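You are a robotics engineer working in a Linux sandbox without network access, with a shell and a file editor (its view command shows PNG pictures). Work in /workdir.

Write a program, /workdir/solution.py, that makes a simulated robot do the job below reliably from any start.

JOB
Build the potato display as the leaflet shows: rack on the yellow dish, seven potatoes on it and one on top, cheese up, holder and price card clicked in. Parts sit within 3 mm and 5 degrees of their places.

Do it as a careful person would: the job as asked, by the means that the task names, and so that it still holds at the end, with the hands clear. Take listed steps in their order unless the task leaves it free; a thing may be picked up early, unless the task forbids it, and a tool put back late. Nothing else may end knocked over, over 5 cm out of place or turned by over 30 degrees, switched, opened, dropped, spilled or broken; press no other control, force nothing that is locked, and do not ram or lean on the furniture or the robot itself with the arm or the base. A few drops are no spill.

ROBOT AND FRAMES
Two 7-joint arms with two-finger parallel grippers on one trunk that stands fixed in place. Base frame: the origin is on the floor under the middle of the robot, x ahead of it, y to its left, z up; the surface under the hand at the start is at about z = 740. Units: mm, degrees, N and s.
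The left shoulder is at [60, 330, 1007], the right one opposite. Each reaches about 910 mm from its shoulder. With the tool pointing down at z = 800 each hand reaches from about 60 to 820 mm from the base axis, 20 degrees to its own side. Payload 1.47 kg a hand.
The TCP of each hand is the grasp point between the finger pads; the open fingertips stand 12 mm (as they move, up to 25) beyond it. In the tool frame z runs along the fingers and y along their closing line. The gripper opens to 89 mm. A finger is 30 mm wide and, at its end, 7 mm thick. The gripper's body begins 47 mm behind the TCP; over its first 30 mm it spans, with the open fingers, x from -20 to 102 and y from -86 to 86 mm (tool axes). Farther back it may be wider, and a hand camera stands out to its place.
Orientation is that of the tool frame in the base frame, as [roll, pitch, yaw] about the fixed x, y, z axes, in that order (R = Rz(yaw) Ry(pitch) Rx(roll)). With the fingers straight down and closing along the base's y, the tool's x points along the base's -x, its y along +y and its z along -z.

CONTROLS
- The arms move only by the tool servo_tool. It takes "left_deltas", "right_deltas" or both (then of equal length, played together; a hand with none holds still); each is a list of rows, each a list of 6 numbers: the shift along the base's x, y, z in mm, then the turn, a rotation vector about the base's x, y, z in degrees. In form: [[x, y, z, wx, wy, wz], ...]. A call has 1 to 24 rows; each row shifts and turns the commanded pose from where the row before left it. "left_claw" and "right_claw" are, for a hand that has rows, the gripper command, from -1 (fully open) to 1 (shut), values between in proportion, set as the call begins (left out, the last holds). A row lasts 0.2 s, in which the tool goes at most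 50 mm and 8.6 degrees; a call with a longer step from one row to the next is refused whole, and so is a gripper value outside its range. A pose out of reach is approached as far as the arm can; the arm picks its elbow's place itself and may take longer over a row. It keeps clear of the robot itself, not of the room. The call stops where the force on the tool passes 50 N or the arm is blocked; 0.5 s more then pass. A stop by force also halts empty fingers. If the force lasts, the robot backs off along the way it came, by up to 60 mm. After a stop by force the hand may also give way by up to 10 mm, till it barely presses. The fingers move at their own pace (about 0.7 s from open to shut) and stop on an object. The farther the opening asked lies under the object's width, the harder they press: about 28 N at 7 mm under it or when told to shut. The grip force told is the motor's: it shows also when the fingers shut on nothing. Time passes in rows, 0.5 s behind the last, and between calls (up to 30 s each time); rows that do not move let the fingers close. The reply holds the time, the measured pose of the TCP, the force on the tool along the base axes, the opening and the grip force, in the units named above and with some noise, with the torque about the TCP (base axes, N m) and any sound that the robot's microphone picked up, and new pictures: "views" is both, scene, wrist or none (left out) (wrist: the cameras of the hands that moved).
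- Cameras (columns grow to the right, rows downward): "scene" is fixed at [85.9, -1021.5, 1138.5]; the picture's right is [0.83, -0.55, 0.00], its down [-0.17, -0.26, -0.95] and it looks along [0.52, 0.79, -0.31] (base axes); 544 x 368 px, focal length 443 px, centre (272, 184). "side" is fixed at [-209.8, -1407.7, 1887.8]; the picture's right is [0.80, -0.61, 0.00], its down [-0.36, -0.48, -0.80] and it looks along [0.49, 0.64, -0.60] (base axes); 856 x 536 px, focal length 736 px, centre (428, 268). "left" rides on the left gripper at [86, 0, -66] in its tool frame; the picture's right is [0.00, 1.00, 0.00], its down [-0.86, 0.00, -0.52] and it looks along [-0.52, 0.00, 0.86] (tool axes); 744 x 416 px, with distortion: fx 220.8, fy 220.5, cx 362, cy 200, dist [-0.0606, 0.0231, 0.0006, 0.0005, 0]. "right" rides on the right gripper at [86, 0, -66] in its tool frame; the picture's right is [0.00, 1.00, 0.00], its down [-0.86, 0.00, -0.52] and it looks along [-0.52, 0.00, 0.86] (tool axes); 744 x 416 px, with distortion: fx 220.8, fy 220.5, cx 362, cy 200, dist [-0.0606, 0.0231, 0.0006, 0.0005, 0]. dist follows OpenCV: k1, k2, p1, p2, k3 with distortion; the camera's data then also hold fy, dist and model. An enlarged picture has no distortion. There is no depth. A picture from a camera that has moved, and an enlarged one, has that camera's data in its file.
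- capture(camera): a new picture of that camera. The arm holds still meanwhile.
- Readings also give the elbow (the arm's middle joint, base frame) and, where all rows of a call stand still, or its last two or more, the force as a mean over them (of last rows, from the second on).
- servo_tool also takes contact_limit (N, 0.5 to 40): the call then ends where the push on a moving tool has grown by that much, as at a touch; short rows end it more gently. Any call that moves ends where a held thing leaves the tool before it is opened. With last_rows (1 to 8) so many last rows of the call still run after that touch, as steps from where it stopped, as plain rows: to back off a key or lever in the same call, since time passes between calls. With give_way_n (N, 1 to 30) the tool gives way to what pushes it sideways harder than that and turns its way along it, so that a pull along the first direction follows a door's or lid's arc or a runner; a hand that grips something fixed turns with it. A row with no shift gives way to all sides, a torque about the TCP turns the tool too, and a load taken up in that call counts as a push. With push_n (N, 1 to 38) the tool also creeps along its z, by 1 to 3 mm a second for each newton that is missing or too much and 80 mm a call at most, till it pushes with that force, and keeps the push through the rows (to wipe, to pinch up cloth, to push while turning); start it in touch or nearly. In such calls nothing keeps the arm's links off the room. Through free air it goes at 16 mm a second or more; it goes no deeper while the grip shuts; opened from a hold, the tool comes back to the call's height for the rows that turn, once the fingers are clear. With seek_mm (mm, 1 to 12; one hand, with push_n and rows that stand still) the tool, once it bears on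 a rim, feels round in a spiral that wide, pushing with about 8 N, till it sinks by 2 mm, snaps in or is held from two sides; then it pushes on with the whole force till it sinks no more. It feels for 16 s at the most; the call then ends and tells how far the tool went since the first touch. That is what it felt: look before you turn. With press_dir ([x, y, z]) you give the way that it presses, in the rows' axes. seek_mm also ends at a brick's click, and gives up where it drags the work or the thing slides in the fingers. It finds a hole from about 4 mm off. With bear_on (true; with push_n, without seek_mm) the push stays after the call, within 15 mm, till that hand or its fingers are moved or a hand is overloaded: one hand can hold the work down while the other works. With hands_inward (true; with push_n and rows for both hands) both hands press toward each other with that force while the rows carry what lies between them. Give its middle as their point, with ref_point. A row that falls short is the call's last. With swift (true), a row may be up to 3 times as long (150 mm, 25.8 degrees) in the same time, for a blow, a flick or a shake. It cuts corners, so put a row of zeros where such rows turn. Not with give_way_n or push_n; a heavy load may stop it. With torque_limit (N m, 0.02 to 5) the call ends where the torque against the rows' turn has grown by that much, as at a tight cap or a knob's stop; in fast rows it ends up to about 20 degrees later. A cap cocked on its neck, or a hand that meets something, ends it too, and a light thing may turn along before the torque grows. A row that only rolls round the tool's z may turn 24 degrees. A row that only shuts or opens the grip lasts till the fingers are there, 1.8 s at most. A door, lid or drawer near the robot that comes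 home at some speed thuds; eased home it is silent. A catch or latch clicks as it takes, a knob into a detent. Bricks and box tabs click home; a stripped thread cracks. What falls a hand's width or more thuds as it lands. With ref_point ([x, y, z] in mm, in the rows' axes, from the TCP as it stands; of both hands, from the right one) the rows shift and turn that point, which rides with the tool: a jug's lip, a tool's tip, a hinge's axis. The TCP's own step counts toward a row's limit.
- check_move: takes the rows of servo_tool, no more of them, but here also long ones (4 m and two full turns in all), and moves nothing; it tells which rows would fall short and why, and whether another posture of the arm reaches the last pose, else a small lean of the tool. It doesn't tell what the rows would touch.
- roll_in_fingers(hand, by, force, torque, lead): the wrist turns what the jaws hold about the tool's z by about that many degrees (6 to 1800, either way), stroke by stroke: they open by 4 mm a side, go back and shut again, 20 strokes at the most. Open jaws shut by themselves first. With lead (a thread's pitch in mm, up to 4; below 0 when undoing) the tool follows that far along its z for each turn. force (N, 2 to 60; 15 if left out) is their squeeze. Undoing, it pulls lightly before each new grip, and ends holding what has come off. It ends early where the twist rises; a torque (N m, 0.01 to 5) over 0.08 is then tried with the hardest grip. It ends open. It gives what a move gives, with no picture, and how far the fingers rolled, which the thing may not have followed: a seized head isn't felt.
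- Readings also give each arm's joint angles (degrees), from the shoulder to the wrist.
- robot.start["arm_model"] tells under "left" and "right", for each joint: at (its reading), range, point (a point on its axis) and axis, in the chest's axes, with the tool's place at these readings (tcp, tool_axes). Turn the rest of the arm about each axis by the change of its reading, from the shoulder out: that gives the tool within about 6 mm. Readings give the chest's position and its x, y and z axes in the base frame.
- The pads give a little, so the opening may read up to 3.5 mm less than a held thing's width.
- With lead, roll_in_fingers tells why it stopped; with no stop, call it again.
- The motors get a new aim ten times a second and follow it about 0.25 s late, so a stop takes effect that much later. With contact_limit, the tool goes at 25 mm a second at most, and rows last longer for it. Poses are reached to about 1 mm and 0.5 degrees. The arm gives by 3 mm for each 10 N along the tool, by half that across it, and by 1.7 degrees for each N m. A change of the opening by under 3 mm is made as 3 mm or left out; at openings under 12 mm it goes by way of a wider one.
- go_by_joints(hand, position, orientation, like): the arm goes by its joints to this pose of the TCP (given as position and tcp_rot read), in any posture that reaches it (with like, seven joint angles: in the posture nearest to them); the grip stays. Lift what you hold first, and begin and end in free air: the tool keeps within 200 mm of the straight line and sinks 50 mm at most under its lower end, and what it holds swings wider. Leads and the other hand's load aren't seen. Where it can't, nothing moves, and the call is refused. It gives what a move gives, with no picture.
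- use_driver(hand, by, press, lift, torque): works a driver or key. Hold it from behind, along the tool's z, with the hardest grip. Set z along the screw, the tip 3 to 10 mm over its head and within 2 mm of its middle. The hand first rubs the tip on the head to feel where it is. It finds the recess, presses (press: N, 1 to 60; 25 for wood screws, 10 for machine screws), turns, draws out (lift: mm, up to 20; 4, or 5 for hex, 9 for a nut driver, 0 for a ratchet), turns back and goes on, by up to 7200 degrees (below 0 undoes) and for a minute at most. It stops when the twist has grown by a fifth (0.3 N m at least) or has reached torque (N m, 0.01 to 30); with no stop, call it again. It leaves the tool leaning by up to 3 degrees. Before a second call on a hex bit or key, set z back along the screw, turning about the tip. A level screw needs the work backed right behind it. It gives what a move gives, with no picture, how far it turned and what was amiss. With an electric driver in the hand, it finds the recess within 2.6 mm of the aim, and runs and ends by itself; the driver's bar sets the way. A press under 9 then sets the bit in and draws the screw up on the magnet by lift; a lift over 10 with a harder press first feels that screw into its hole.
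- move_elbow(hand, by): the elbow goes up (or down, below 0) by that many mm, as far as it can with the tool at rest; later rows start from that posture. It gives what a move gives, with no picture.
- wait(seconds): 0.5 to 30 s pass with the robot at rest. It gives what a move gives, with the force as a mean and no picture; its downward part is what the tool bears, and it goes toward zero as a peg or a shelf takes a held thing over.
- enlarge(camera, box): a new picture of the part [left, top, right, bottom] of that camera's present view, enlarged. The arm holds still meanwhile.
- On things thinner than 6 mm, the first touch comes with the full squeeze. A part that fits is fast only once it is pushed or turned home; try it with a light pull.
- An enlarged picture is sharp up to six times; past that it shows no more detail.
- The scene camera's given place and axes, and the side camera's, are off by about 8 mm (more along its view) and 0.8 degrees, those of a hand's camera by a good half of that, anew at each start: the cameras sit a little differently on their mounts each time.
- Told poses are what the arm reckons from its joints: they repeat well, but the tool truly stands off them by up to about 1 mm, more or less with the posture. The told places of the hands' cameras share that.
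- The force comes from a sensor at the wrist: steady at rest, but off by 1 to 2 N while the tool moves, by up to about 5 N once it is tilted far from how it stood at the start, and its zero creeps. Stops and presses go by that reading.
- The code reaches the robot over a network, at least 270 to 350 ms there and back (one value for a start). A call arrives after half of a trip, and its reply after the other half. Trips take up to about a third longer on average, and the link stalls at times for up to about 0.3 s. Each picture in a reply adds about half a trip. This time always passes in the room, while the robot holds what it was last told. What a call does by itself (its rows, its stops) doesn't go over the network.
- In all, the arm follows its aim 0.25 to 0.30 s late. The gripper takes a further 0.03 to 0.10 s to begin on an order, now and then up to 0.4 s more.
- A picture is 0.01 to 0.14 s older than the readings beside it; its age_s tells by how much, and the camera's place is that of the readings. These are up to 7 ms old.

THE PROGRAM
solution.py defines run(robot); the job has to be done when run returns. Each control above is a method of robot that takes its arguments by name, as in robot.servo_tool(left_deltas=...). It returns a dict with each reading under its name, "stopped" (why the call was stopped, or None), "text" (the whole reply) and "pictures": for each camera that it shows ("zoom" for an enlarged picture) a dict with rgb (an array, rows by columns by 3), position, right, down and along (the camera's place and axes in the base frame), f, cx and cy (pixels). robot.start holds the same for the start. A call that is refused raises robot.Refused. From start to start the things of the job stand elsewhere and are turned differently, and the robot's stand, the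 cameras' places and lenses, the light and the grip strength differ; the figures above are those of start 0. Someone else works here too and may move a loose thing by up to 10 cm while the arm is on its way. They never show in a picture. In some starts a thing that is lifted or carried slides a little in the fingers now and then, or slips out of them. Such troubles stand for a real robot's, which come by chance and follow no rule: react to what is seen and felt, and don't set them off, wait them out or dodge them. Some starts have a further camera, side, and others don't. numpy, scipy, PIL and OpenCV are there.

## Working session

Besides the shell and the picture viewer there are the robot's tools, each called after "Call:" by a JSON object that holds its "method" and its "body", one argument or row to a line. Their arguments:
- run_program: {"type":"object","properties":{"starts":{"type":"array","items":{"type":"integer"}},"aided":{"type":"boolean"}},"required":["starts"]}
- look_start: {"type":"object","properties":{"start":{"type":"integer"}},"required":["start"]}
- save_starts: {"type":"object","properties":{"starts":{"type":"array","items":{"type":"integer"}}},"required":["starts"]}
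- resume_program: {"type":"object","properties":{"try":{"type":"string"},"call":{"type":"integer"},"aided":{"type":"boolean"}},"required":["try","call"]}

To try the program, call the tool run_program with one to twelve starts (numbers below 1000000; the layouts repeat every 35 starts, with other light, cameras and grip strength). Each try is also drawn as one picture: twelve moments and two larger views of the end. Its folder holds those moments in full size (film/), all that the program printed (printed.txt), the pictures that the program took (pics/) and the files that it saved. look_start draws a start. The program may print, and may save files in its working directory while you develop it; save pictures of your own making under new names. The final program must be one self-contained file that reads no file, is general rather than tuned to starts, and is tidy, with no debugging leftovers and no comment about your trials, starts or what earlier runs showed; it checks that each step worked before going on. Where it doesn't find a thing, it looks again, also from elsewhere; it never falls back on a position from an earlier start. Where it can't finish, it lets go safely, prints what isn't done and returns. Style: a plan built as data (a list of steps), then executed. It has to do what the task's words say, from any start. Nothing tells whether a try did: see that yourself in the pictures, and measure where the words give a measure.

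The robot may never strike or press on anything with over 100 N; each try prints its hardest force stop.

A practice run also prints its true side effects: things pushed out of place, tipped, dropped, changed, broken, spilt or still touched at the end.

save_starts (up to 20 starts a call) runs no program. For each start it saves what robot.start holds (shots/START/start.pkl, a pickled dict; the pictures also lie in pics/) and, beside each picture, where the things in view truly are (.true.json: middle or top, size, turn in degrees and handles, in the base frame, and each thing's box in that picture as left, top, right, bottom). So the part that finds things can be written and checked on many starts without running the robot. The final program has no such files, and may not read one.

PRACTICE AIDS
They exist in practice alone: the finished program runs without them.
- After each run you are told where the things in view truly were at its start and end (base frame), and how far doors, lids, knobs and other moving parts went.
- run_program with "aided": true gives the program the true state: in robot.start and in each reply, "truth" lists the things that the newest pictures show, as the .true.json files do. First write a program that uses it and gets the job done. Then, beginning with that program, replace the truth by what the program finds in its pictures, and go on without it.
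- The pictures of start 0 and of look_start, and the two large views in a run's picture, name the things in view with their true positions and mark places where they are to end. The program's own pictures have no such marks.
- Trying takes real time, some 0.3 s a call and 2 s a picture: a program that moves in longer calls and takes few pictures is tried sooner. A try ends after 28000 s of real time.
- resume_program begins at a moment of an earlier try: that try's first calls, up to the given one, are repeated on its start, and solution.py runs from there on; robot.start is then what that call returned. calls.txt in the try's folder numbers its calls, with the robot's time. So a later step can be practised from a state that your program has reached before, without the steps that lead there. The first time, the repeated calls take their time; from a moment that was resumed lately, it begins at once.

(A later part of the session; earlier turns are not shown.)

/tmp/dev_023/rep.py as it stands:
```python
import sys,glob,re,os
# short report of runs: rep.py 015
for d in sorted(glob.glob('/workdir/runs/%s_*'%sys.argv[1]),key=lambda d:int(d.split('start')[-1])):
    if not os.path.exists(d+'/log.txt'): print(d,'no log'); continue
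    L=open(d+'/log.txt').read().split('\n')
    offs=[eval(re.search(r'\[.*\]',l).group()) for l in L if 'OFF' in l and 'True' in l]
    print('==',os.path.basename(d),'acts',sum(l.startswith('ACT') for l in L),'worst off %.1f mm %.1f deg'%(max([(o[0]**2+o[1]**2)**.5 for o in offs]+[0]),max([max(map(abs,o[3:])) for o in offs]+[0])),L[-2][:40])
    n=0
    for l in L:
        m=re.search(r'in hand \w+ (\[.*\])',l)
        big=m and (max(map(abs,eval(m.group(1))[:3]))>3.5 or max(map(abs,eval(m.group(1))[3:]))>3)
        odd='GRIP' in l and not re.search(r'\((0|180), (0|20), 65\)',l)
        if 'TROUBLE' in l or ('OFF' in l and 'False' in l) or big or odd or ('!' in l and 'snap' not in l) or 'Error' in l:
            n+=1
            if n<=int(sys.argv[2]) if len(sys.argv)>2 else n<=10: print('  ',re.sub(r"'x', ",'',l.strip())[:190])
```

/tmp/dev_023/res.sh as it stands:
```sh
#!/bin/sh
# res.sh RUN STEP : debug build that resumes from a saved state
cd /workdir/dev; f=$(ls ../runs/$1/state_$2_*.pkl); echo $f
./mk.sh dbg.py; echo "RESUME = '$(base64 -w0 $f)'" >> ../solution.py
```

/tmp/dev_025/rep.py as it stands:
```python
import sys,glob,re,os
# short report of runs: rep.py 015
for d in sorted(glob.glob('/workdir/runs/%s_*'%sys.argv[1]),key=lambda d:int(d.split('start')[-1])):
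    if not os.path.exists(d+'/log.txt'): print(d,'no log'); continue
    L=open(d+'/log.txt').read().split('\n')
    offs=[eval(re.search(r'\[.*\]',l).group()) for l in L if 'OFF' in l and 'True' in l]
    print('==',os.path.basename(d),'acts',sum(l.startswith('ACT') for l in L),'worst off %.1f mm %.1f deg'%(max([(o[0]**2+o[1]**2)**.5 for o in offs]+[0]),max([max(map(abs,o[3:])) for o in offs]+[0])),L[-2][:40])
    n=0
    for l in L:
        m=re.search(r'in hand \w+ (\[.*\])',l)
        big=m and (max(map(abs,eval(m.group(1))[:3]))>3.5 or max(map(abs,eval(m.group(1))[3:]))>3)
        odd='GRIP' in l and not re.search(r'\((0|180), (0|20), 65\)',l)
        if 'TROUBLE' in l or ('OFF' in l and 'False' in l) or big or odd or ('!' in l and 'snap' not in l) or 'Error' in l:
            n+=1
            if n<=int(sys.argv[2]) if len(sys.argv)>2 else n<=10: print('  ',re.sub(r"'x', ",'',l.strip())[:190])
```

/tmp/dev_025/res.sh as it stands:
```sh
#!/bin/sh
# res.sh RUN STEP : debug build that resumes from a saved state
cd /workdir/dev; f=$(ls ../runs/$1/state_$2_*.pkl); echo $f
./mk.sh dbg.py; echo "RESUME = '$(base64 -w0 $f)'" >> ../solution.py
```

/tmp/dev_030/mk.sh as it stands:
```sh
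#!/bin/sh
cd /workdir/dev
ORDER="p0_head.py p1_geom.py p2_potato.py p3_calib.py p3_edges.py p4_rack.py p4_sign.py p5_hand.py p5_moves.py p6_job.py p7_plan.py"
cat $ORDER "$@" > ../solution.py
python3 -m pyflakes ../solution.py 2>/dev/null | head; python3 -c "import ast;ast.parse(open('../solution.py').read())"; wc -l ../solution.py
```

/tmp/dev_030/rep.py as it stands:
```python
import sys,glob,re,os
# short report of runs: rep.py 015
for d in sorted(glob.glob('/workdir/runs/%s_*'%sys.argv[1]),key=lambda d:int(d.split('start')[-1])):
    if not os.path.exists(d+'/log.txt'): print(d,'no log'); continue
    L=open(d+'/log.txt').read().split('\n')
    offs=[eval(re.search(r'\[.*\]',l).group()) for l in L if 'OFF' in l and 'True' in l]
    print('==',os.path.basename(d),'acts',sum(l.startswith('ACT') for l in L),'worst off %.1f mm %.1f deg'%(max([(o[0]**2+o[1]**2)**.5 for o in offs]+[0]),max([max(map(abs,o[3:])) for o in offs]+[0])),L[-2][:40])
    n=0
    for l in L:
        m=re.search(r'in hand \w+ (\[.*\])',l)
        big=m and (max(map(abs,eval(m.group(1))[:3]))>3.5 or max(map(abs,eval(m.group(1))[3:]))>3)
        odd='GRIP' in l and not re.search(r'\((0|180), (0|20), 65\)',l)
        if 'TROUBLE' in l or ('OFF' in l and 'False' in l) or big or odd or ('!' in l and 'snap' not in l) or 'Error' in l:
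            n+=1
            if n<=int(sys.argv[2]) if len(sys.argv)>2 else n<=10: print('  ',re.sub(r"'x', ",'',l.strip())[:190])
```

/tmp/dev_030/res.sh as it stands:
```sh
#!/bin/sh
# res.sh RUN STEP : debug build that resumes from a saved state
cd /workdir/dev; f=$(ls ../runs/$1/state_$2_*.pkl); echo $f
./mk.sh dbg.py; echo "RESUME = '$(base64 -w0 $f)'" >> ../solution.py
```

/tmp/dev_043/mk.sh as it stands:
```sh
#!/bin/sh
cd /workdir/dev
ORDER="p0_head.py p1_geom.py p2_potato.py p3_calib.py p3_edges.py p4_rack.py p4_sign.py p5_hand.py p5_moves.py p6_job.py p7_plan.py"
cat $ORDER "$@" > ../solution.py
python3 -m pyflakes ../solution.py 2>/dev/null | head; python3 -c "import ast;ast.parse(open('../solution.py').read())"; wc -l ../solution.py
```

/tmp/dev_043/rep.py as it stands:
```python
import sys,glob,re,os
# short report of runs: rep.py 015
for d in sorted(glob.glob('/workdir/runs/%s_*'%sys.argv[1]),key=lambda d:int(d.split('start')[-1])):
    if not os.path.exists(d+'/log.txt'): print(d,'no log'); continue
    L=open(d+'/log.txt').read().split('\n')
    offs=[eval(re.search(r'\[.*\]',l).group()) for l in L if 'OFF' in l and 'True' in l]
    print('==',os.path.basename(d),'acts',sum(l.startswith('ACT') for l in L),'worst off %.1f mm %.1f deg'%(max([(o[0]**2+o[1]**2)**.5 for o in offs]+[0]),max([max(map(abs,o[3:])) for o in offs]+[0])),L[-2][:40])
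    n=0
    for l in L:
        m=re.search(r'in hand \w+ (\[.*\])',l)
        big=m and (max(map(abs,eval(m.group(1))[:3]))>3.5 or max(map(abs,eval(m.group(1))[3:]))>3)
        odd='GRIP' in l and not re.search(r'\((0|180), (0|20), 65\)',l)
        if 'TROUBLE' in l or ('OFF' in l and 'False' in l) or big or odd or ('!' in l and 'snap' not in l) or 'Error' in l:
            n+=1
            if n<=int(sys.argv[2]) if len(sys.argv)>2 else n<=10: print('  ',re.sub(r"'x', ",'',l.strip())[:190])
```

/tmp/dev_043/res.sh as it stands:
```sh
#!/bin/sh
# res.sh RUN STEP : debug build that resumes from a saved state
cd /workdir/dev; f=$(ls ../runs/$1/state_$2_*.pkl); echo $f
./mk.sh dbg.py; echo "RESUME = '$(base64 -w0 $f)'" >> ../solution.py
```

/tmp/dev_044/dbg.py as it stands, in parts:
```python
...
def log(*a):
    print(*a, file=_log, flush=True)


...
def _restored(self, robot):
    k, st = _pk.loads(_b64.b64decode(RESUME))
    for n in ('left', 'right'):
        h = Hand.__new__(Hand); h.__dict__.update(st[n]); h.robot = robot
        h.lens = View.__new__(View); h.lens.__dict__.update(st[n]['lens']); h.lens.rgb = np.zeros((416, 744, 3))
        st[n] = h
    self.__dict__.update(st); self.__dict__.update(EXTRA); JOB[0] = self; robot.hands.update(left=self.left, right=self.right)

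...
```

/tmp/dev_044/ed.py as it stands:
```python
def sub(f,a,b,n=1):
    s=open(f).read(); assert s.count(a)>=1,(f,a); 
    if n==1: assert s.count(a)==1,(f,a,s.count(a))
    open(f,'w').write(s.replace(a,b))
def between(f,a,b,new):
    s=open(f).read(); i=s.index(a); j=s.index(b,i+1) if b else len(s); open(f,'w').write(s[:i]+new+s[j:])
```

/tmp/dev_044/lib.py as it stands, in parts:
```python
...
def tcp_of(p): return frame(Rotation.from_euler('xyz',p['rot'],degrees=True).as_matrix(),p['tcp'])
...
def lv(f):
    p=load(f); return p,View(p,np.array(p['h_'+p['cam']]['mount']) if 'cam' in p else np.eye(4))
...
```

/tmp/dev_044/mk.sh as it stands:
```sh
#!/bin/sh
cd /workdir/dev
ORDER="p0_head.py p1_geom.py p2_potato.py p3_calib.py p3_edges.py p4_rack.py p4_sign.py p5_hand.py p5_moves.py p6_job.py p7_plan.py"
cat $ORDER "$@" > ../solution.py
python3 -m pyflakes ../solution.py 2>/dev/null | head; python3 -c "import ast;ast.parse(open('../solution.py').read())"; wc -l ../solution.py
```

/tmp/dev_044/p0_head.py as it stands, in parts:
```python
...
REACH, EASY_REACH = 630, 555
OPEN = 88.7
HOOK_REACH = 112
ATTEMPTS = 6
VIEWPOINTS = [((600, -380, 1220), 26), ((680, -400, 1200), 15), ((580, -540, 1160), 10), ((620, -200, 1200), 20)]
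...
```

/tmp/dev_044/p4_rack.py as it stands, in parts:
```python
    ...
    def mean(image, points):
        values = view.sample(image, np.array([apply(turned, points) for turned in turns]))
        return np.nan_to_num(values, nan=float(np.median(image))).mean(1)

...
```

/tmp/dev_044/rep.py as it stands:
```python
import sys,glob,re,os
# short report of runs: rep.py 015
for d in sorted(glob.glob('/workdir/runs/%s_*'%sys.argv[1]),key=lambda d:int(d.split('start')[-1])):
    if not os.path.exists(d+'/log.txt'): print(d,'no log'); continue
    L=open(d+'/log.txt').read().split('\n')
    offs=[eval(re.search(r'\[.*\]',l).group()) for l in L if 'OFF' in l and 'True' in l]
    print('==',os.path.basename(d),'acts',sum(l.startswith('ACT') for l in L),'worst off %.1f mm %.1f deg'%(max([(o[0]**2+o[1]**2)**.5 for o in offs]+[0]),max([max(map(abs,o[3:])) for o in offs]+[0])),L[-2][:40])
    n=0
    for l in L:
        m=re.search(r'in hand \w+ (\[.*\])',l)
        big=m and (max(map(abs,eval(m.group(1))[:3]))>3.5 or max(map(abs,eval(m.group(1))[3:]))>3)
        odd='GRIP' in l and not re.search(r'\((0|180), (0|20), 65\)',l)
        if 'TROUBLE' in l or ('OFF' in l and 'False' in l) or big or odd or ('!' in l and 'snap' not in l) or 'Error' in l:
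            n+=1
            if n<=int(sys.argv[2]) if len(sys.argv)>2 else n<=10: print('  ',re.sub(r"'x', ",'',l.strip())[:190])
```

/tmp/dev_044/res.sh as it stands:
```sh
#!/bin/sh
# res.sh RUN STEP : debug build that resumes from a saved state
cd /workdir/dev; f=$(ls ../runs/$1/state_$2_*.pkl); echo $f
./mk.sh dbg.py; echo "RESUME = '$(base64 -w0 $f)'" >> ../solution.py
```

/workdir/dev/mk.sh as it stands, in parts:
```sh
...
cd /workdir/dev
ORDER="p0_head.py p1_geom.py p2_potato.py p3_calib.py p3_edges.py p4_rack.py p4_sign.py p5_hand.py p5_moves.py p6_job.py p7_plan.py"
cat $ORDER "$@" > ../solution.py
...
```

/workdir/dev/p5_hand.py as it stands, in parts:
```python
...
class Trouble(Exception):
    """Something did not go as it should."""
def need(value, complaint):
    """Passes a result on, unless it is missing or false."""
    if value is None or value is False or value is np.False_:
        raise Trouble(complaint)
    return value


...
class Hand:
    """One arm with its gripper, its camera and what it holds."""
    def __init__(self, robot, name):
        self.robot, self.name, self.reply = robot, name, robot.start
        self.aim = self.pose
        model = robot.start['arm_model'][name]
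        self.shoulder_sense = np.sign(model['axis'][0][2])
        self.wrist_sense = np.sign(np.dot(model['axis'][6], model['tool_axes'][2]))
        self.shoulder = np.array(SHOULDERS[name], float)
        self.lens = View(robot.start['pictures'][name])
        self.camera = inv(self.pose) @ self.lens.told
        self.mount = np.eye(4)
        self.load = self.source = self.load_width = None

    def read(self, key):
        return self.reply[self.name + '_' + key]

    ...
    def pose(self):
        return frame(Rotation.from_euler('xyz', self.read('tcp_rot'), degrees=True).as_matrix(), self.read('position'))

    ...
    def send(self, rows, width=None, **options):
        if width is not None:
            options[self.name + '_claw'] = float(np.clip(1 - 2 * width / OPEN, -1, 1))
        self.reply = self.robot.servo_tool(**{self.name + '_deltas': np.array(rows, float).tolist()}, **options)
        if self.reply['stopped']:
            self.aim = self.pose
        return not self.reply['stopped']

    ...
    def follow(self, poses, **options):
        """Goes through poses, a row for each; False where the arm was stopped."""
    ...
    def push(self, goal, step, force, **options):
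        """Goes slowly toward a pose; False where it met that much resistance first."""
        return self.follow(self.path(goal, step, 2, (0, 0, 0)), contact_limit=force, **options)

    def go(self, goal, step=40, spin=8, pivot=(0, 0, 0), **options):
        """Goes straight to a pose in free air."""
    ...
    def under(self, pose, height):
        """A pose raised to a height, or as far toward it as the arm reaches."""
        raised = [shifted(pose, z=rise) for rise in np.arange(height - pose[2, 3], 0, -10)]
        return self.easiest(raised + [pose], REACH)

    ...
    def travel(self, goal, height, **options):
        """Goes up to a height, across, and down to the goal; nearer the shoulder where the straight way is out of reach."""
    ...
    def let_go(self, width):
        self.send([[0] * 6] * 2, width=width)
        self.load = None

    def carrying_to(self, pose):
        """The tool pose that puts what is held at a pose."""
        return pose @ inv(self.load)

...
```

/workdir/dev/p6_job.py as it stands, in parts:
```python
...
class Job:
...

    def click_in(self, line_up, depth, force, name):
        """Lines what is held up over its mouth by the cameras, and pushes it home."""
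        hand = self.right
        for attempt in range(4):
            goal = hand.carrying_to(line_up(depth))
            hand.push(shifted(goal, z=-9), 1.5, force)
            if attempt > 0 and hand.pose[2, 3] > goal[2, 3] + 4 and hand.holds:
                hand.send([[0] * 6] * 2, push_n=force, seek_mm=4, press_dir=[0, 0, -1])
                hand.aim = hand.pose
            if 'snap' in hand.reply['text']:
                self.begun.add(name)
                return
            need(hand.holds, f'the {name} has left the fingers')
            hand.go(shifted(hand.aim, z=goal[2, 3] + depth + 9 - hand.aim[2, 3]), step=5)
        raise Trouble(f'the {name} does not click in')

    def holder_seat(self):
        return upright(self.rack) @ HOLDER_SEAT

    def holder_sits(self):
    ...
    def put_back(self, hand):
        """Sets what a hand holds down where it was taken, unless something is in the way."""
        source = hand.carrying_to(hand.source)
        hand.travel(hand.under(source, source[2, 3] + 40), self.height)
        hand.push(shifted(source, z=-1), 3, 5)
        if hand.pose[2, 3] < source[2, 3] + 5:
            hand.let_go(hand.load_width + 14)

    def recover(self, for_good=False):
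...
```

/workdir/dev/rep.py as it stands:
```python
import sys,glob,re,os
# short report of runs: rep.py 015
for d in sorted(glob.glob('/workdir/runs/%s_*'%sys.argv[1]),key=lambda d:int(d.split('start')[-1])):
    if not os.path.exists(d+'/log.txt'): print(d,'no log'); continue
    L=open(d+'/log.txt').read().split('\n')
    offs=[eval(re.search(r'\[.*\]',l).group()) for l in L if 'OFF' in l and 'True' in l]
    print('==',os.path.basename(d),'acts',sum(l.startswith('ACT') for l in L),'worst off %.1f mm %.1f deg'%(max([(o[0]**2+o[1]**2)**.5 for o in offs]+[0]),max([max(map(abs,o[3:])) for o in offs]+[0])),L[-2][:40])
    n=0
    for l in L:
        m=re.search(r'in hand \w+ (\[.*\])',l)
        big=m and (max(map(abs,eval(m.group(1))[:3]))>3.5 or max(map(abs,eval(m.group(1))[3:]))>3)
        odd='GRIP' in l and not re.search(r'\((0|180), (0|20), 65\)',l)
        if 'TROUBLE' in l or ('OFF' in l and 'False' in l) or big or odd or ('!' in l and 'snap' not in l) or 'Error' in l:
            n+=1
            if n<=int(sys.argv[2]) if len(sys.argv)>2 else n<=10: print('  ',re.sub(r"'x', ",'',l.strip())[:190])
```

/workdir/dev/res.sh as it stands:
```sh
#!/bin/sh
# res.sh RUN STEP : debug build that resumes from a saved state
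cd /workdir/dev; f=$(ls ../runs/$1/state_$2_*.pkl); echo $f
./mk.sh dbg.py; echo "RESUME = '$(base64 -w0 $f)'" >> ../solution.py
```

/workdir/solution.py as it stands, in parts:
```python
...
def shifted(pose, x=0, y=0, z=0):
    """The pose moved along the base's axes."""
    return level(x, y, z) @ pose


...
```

```bash
cd /workdir/dev; cat > /tmp/e.py <<'E'
from ed import *
sub('p5_hand.py','''        self.load = self.source = self.load_width = None
''','''        self.load = self.source = self.load_width = None
        self.heard_snap = False
''')
sub('p5_hand.py','''        if self.reply['stopped']:
            self.aim = self.pose
''','''        self.heard_snap = self.heard_snap or 'snap' in self.reply['text']
        if self.reply['stopped']:
            self.aim = self.pose
''')
sub('p5_hand.py','''    def carrying_to(self, pose):''','''    def is_fast(self):
        """Eases off what is held and pulls lightly on it; True where it does not come along."""
        self.follow([shifted(self.aim, z=GIVE * max(0, self.read('contact_force')[2]))])
        start = self.aim
        if self.push(shifted(start, z=8), 1, 3) or not self.holds:
            return False
        self.follow([start])
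        return True

    def carrying_to(self, pose):''')
sub('p0_head.py','OPEN = 88.7\n','OPEN = 88.7\nGIVE = 0.3\n')
between('p6_job.py','    def click_in(self','    def holder_seat(','''    def click_in(self, line_up, depth, force, name):
        """Lines what is held up over its mouth by the cameras and pushes it home, till it snaps or withstands a pull."""
        hand = self.right
        hand.heard_snap = False
        for attempt in range(4):
            goal = hand.carrying_to(line_up(depth))
            if hand.push(shifted(goal, z=-5), 1.5, force) and not hand.heard_snap and hand.read('contact_force')[2] < 3:
                hand.push(shifted(goal, z=-14), 1.5, force)
            if attempt > 0 and not hand.heard_snap and hand.pose[2, 3] > goal[2, 3] + 4 and hand.holds:
                hand.send([[0] * 6] * 2, push_n=force, seek_mm=4, press_dir=[0, 0, -1])
                hand.aim = hand.pose
            if hand.heard_snap or (hand.pose[2, 3] < goal[2, 3] + 4 and hand.is_fast()):
                self.begun.add(name)
                return
            need(hand.holds, f'the {name} has left the fingers')
            hand.go(shifted(hand.aim, z=goal[2, 3] + depth + 9 - hand.aim[2, 3]), step=5)
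        raise Trouble(f'the {name} does not click in')

''')
sub('p6_job.py','''        source = hand.carrying_to(hand.source)
        hand.travel(hand.under(source, source[2, 3] + 40), self.height)
        hand.push(shifted(source, z=-1), 3, 5)
        if hand.pose[2, 3] < source[2, 3] + 5:
            hand.let_go(hand.load_width + 14)
''','''        if not hand.is_fast():
            source = hand.carrying_to(hand.source)
            hand.travel(hand.under(source, source[2, 3] + 40), self.height)
            hand.push(shifted(source, z=-1), 3, 5)
            need(hand.pose[2, 3] < source[2, 3] + 5, 'something is in the way')
        hand.let_go(hand.load_width + 14)
''')
sub('p6_job.py','''where it was taken, unless something is in the way."""''','''where it was taken; what is fast stays where it is."""''')
sub('dbg.py',"h = Hand.__new__(Hand); h.__dict__.update(st[n]);","h = Hand.__new__(Hand); h.heard_snap = False; h.__dict__.update(st[n]);")
E
./py /tmp/e.py; ./res.sh 046_start192 21; cat >> ../solution.py <<'E'
_send = Hand.send
def _deaf(self, *a, **k):
    r = _send(self, *a, **k); self.heard_snap = False; return r
Hand.send = _deaf
E
```

```text
../runs/046_start192/state_21_call643.pkl
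2247 ../solution.py
```

Call:
{"method": "resume_program", "body": {
  "try": "046_start192",
  "call": 643,
  "aided": true
}}

```text
start 192: the program ran to its end; ended at 1188 s after 124 calls; force stops 0; side effects: none; picture: runs/047_start192/film.png
truly, at the start (base frame, mm): square yellow dish middle [595.0, -209.0, 776.0], turned 4.0 degrees; potato rack middle [480.0, -515.0, 765.0], turned -164.0 degrees; cheese potato middle [509.0, 87.0, 764.0], turned 178.0 degrees; cheese potato middle [517.0, 173.0, 764.0], turned 171.0 degrees; cheese potato middle [522.0, 256.0, 764.0], turned -4.0 degrees; cheese potato middle [606.0, 78.0, 764.0], turned 175.0 degrees; cheese potato middle [612.0, 161.0, 764.0], turned -9.0 degrees; cheese potato middle [622.0, 250.0, 764.0], turned 180.0 degrees; cheese potato middle [702.0, 67.0, 764.0], turned -1.0 degrees; cheese potato middle [712.0, 155.0, 764.0], turned 173.0 degrees; card holder middle [834.0, -303.0, 811.0], turned -54.0 degrees; cheese potato price card middle [903.0, -395.0, 781.0], turned -54.0 degrees; dark baking tray middle [613.0, 163.0, 746.0], turned -95.0 degrees; uncapped kale pouch middle [557.0, 400.0, 806.0], turned -87.0 degrees; uncapped kale pouch middle [627.0, 400.0, 806.0], turned -92.0 degrees; uncapped kale pouch middle [697.0, 400.0, 806.0], turned -89.0 degrees
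truly, at the end (base frame, mm): square yellow dish middle [595.0, -209.0, 776.0], turned 4.0 degrees; potato rack middle [594.0, -209.0, 820.0], turned -86.0 degrees; cheese potato middle [666.0, -251.0, 835.0], turned -86.0 degrees; cheese potato middle [659.0, -155.0, 835.0], turned -86.0 degrees; cheese potato middle [587.0, -131.0, 835.0], turned -86.0 degrees; cheese potato middle [598.0, -284.0, 835.0], turned -86.0 degrees; cheese potato middle [592.0, -208.0, 835.0], turned -86.0 degrees; cheese potato middle [519.0, -165.0, 835.0], turned -86.0 degrees; cheese potato middle [526.0, -261.0, 835.0], turned -86.0 degrees; cheese potato middle [592.0, -208.0, 874.0], turned -86.0 degrees; card holder middle [702.0, -201.0, 881.0], turned -86.0 degrees; cheese potato price card middle [702.0, -201.0, 969.0], turned -86.0 degrees; uncapped kale pouch middle [557.0, 400.0, 806.0], turned -87.0 degrees; uncapped carrot pouch middle [557.0, 520.0, 806.0], turned -93.0 degrees; uncapped kale pouch middle [627.0, 400.0, 806.0], turned -92.0 degrees; uncapped carrot pouch middle [627.0, 520.0, 806.0], turned -88.0 degrees
truly, parts that move: pizza box inner wall turns from 90 (shut) to 0 (open) degrees: 0 at the start, 0 to 0 on the way, 0 at the end; pizza box wall top turns from 90 (shut) to 0 (open) degrees: -0 at the start, -0 to -0 on the way, -0 at the end; pizza box right front ear turns from 90 (shut) to 0 (open) degrees: -0 at the start, -0 to -0 on the way, -0 at the end; pizza box front wall turns from 90 (shut) to 0 (open) degrees: -0 at the start, -0 to -0 on the way, -0 at the end; pizza box left front ear turns from 90 (shut) to 0 (open) degrees: -0 at the start, -0 to -0 on the way, -0 at the end
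The potato display is built.
```

```bash
cd /workdir/runs/047_start192; grep -n "clickin" trace.txt | cut -c1-170; grep "!" log.txt | cut -c1-220; cd /workdir/dev; python3 rep.py 046 3 | cut -c1-170 | grep -v "holder\|clickin" | head -40
```

```text
25:31 1020 clickin r 24 [692.6, -201.0, 901.3] [-179.9, -29.0, 4.0] F [-1.0, -0.7, 5.3] w 12.0 [16, 22, -5, 111, -7, 18, 14] None
26:32 1021 clickin r 1 [692.6, -201.0, 901.2] [-179.9, -29.0, 4.0] F [0.2, -0.5, 3.5] w 12.0 [16, 22, -5, 111, -7, 18, 14] None
27:33 1023 clickin r 8 [692.3, -201.0, 901.2] [-179.9, -28.8, 4.0] F [0.3, -0.5, 0.1] w 12.0 [16, 22, -5, 111, -7, 18, 14] stopped in row 6 (right hand): the force on the
28:34 1024 clickin r 1 [692.5, -201.1, 901.2] [-179.9, -28.9, 4.4] F [-1.5, -0.6, 3.9] w 12.0 [16, 22, -4, 111, -7, 18, 14] None
64:75 1093 clickin r 22 [701.7, -200.5, 1007.7] [180.0, -24.6, 94.4] F [1.0, -0.2, 4.5] w 2.1 [20, 42, -32, 57, 45, 91, -102] None
65:76 1094 clickin r 1 [701.3, -200.5, 1007.7] [180.0, -24.6, 94.4] F [1.0, -0.1, 3.4] w 2.1 [20, 42, -32, 57, 45, 91, -102] None
66:77 1097 clickin r 8 [702.3, -201.2, 1007.7] [-179.7, -24.7, 94.2] F [1.2, -0.7, -1.2] w 2.1 [19, 43, -32, 56, 45, 91, -102] stopped in row 7 (right hand): the force on
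67:78 1098 clickin r 1 [702.4, -201.1, 1007.7] [-179.9, -24.7, 94.3] F [0.8, -1.1, 4.2] w 2.1 [19, 43, -32, 56, 45, 91, -102] None
    ! #31 clickin 1020s r [692.6, -201.0, 901.3] [-1.0, -0.7, 5.3] 12.0 [16, 22, -5, 111, -7, 18, 14] heard: snap
    ! #33 clickin 1023s r [692.3, -201.0, 901.2] [0.3, -0.5, 0.1] 12.0 [16, 22, -5, 111, -7, 18, 14] stopped in row 6 (right hand): the force on the tool changed by as much as was asked; the commanded pose now lies on th
    ! #75 clickin 1093s r [701.7, -200.5, 1007.7] [1.0, -0.2, 4.5] 2.1 [20, 42, -32, 57, 45, 91, -102] heard: snap
    ! #77 clickin 1097s r [702.3, -201.2, 1007.7] [1.2, -0.7, -1.2] 2.1 [19, 43, -32, 56, 45, 91, -102] stopped in row 7 (right hand): the force on the tool changed by as much as was asked; the commanded pose now lies on
== 046_start192 acts 27 worst off 0.9 mm 0.7 deg real 802 s
   OFF racksits [-0.1, 1.2, 0.2, -0.1, -0.3, -0.3] False
== 046_start210 acts 29 worst off 1.3 mm 0.5 deg real 726 s
   OFF racksits [1.9, 0.9, -0.1, -0.3, -0.4, 0.3] False
   OFF racksits [-1.8, -0.7, -0.2, -0.3, -0.4, -0.1] False
   TROUBLE #233 ['setpotato', 'fetchpotato', 'takepotato'] the potato is not where it was
== 046_start211 acts 26 worst off 1.2 mm 0.4 deg real 827 s
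   ! #699 recover 1051s r [740.1, -387.7, 877.2] [2.0, -0.9, -0.5] 12.5 [-16, 34, 14, 92, -20, 35, 26] stopped in row 5 (right hand): the force on the tool changed by as 
== 046_start212 acts 30 worst off 1.2 mm 0.5 deg real 773 s
   OFF racksits [0.6, 1.2, 0.1, 0.0, -0.3, -0.1] False
   TROUBLE #439 ['setpotato', 'fetchpotato', 'takepotato'] the potato is not where it was
== 046_start213 acts 28 worst off 0.9 mm 1.3 deg real 794 s
   OFF racksits [1.0, 1.1, 0.1, -0.0, -0.7, -0.6] False
   in hand rack [0.7, -0.4, -4.1, 0.1, -1.1, 0.0]
   OFF potatosits [-0.1, 1.6, -0.4, 0.1, -0.6, -0.2] False
== 046_start214 acts 28 worst off 1.3 mm 0.4 deg real 769 s
   OFF racksits [1.3, 0.7, 0.2, -0.1, -0.4, 0.2] False
   OFF potatosits [-0.1, -2.0, -0.5, -0.3, -0.2, -3.6] False
   GRIP (702.2 73.1 783.4 yaw 10.3 tilt 0.3) left (0, 35, 65)
== 046_start215 acts 26 worst off 1.1 mm 1.3 deg real 697 s
   in hand rack [1.1, -0.0, -7.8, -0.3, -1.2, 0.3]
   OFF racksits [-0.6, 0.9, 0.2, -0.1, -0.3, -0.1] False
== 046_start216 acts 28 worst off 1.4 mm 0.4 deg real 779 s
   OFF racksits [-0.4, 1.3, 0.1, -0.1, -0.1, -0.1] False
   TROUBLE #447 ['setpotato', 'fetchpotato', 'takepotato'] the potato is not where it was
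== 046_start217 acts 24 worst off 2.2 mm 0.7 deg real 901 s
   in hand rack [1.1, -2.1, -8.8, -0.2, -1.3, 0.1]
   OFF racksits [0.1, 1.1, 0.2, -0.1, -0.5, 0.1] False
   ! #387 moveaside 566s l [613.6, 179.1, 858.8] [-0.1, -0.5, -0.1] 38.8 [13, 26, 2, 100, -1, 54, 13] stopped in row 4 (left hand): the held thing left the tool; the comm
== 046_start218 acts 27 worst off 1.2 mm 0.8 deg real 761 s
   OFF racksits [-0.9, 1.1, 0.1, -0.1, -0.2, -0.4] False
```

```bash
cd /workdir/dev; cat > /tmp/e.py <<'E'
from ed import *
sub('p5_hand.py','''z=GIVE * max(0, self.read('contact_force')[2]))])''','''z=max(0, self.pose[2, 3] - self.aim[2, 3]))])''')
sub('p5_hand.py','''shifted(start, z=8), 1, 3)''','''shifted(start, z=12), 1, 3)''')
sub('p0_head.py','GIVE = 0.3\n','')
E
./py /tmp/e.py; cat > /tmp/a.py <<'E'
from lib import *
import re
R=[]
for d in sorted(glob.glob('../runs/04[346]_*')):
    L=open(d+'/log.txt').read().split('\n')
    o=[l for l in L if 'OFF racksits' in l]
    if not o: continue
    f=sorted(glob.glob(d+'/*setrack_rw.json'))[2]; p,v=lv(f[:-5]); T=tcp_of(p['h_right']); D=np.array(p['job']['dish'])
    g=inv(D)@T
    first=eval(re.search(r'\[.*\]',o[0]).group())
    R.append((np.sign(g[0,3]),np.sign(g[1,0]),*first[:3],first[5],len(o)))
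R=np.array(R)
for a in (-1,1):
    for b in (-1,1):
        m=(R[:,0]==a)&(R[:,1]==b)
        if m.any(): print(a,b,m.sum(),R[m,2:].mean(0),R[m,2:].std(0))
E
./py /tmp/a.py
```

```text
-1 1 10 [0.34 0.47 0.12 0.19 1.4 ] [0.71 0.46 0.17 0.18 0.66]
1 1 19 [-0.27  0.59  0.18 -0.03  1.53] [0.59 0.66 0.14 0.27 0.5 ]
```

```bash
cd /workdir/dev; ./res.sh 046_start192 21; cat >> ../solution.py <<'E'
_send = Hand.send
def _deaf(self, *a, **k):
    r = _send(self, *a, **k); self.heard_snap = False; return r
Hand.send = _deaf
_push = Hand.push
SHORT = {16: 2, 10: 2}
def _short(self, goal, step, force, **o):
    if SHORT.get(force) and step == 1.5:
        SHORT[force] -= 1
        return _push(self, shifted(goal, z=8 if SHORT[force] else 17), step, force, **o)
    return _push(self, goal, step, force, **o)
Hand.push = _short
E
```

```text
../runs/046_start192/state_21_call643.pkl
2246 ../solution.py
```

Call:
{"method": "resume_program", "body": {
  "try": "046_start192",
  "call": 643,
  "aided": true
}}

```text
start 192: the program ran to its end; ended at 1258 s after 178 calls; force stops 0; side effects: none; picture: runs/048_start192/film.png
truly, at the start (base frame, mm): square yellow dish middle [595.0, -209.0, 776.0], turned 4.0 degrees; potato rack middle [480.0, -515.0, 765.0], turned -164.0 degrees; cheese potato middle [509.0, 87.0, 764.0], turned 178.0 degrees; cheese potato middle [517.0, 173.0, 764.0], turned 171.0 degrees; cheese potato middle [522.0, 256.0, 764.0], turned -4.0 degrees; cheese potato middle [606.0, 78.0, 764.0], turned 175.0 degrees; cheese potato middle [612.0, 161.0, 764.0], turned -9.0 degrees; cheese potato middle [622.0, 250.0, 764.0], turned 180.0 degrees; cheese potato middle [702.0, 67.0, 764.0], turned -1.0 degrees; cheese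 potato middle [712.0, 155.0, 764.0], turned 173.0 degrees; card holder middle [834.0, -303.0, 811.0], turned -54.0 degrees; cheese potato price card middle [903.0, -395.0, 781.0], turned -54.0 degrees; dark baking tray middle [613.0, 163.0, 746.0], turned -95.0 degrees; uncapped kale pouch middle [557.0, 400.0, 806.0], turned -87.0 degrees; uncapped kale pouch middle [627.0, 400.0, 806.0], turned -92.0 degrees; uncapped kale pouch middle [697.0, 400.0, 806.0], turned -89.0 degrees
truly, at the end (base frame, mm): square yellow dish middle [595.0, -209.0, 776.0], turned 4.0 degrees; potato rack middle [593.0, -208.0, 820.0], turned -86.0 degrees; cheese potato middle [665.0, -250.0, 835.0], turned -86.0 degrees; cheese potato middle [657.0, -154.0, 835.0], turned -86.0 degrees; cheese potato middle [586.0, -131.0, 835.0], turned -86.0 degrees; cheese potato middle [597.0, -284.0, 835.0], turned -85.0 degrees; cheese potato middle [591.0, -208.0, 835.0], turned -86.0 degrees; cheese potato middle [518.0, -164.0, 835.0], turned -86.0 degrees; cheese potato middle [525.0, -261.0, 835.0], turned -86.0 degrees; cheese potato middle [591.0, -207.0, 874.0], turned -86.0 degrees; card holder middle [701.0, -201.0, 881.0], turned -86.0 degrees; cheese potato price card middle [701.0, -201.0, 969.0], turned -86.0 degrees; uncapped kale pouch middle [557.0, 400.0, 806.0], turned -87.0 degrees; uncapped carrot pouch middle [557.0, 520.0, 806.0], turned -93.0 degrees; uncapped kale pouch middle [627.0, 400.0, 806.0], turned -92.0 degrees; uncapped carrot pouch middle [627.0, 520.0, 806.0], turned -88.0 degrees
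truly, parts that move: pizza box inner wall turns from 90 (shut) to 0 (open) degrees: 0 at the start, 0 to 0 on the way, 0 at the end; pizza box left front ear turns from 90 (shut) to 0 (open) degrees: -0 at the start, -0 to -0 on the way, -0 at the end; pizza box wall top turns from 90 (shut) to 0 (open) degrees: -0 at the start, -0 to -0 on the way, -0 at the end
The potato display is built.
```

```bash
cd /workdir/runs/048_start192; grep -n "clickin" trace.txt | cut -c1-150; grep "!\|OFF" log.txt | cut -c1-160
```

```text
25:31 1019 clickin r 18 [692.4, -200.4, 906.6] [179.9, -28.8, 4.5] F [-1.1, -1.1, 5.7] w 12.0 [16, 22, -4, 111, -7, 19, 14] None
26:32 1021 clickin r 6 [692.2, -200.4, 933.1] [180.0, -28.8, 4.3] F [0.4, -0.1, -0.6] w 12.0 [16, 19, -4, 110, -7, 23, 13] None
38:47 1040 clickin r 12 [691.8, -201.0, 914.3] [179.9, -28.6, 4.4] F [-0.3, -0.3, 2.2] w 12.0 [15, 21, -4, 110, -7, 21, 14] None
39:48 1045 clickin r 18 [693.7, -200.6, 900.5] [-180.0, -29.4, 4.3] F [-3.8, -1.3, 15.5] w 12.0 [16, 22, -4, 111, -8, 18, 15] None
40:49 1046 clickin r 1 [692.3, -200.9, 901.1] [179.9, -28.9, 4.3] F [3.0, 0.2, -0.2] w 12.0 [16, 22, -4, 111, -8, 18, 15] None
41:50 1048 clickin r 12 [692.2, -201.0, 901.2] [179.9, -28.5, 4.3] F [-0.1, -0.2, -0.5] w 12.0 [15, 22, -4, 111, -8, 19, 14] stopped in row 3 (right h
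42:51 1049 clickin r 1 [691.9, -201.0, 901.1] [-180.0, -28.7, 4.3] F [1.7, -0.8, 0.7] w 12.0 [16, 22, -4, 111, -8, 19, 14] None
86:101 1127 clickin r 16 [701.9, -201.3, 1009.9] [-179.5, -25.1, 94.3] F [1.2, -0.6, -0.7] w 2.1 [18, 43, -30, 55, 44, 92, -102] None
87:102 1128 clickin r 1 [701.9, -201.3, 1010.2] [-179.5, -25.0, 94.4] F [1.0, -0.6, -0.8] w 2.1 [18, 43, -30, 55, 44, 92, -102] None
88:103 1130 clickin r 1 [701.9, -201.3, 1010.2] [-179.5, -25.1, 94.3] F [1.4, -0.3, -0.8] w 2.1 [18, 43, -30, 55, 44, 92, -102] None
89:104 1133 clickin r 12 [701.9, -201.2, 1022.6] [-179.5, -25.1, 94.4] F [1.1, -0.5, -1.2] w 2.1 [17, 43, -30, 53, 44, 94, -100] None
90:105 1134 clickin r 2 [701.5, -201.0, 1028.1] [-179.5, -25.1, 94.4] F [0.9, -0.7, -0.9] w 2.1 [16, 43, -30, 51, 44, 94, -100] None
111:129 1163 clickin r 22 [702.2, -201.9, 1007.1] [180.0, -25.5, 94.1] F [0.3, -1.0, 7.2] w 2.1 [18, 42, -29, 58, 44, 90, -102] None
112:130 1164 clickin r 1 [702.1, -201.9, 1007.2] [-179.7, -25.5, 94.0] F [1.0, -0.6, 1.4] w 2.1 [18, 42, -29, 57, 44, 90, -102] None
113:131 1166 clickin r 12 [701.8, -202.0, 1007.2] [-179.7, -25.5, 94.0] F [1.0, -0.9, -1.6] w 2.1 [18, 42, -29, 57, 44, 90, -102] stopped in row 5 (ri
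114:132 1168 clickin r 1 [701.7, -202.0, 1007.2] [-179.7, -25.5, 94.0] F [0.7, -0.7, -0.8] w 2.1 [18, 42, -29, 57, 44, 90, -102] None
    ! #48 clickin 1045s r [693.7, -200.6, 900.5] [-3.8, -1.3, 15.5] 12.0 [16, 22, -4, 111, -8, 18, 15] heard: snap
    ! #50 clickin 1048s r [692.2, -201.0, 901.2] [-0.1, -0.2, -0.5] 12.0 [15, 22, -4, 111, -8, 19, 14] stopped in row 3 (right hand): the force on the tool chan
    OFF holdersits [-0.2, 1.5, 0.2, 0.0, 0.0, 0.2] True
    ! #129 clickin 1163s r [702.2, -201.9, 1007.1] [0.3, -1.0, 7.2] 2.1 [18, 42, -29, 58, 44, 90, -102] heard: snap
    ! #131 clickin 1166s r [701.8, -202.0, 1007.2] [1.0, -0.9, -1.6] 2.1 [18, 42, -29, 57, 44, 90, -102] stopped in row 5 (right hand): the force on the tool ch
    OFF cardsits [-1.1, 0.0, 1.2, 0.0, 0.0, -0.0] True
```

```bash
cd /workdir/dev; ./mk.sh dbg.py; rm -rf /tmp/dev_048; cp -r /workdir/dev /tmp/dev_048
```

```text
2246 ../solution.py
```

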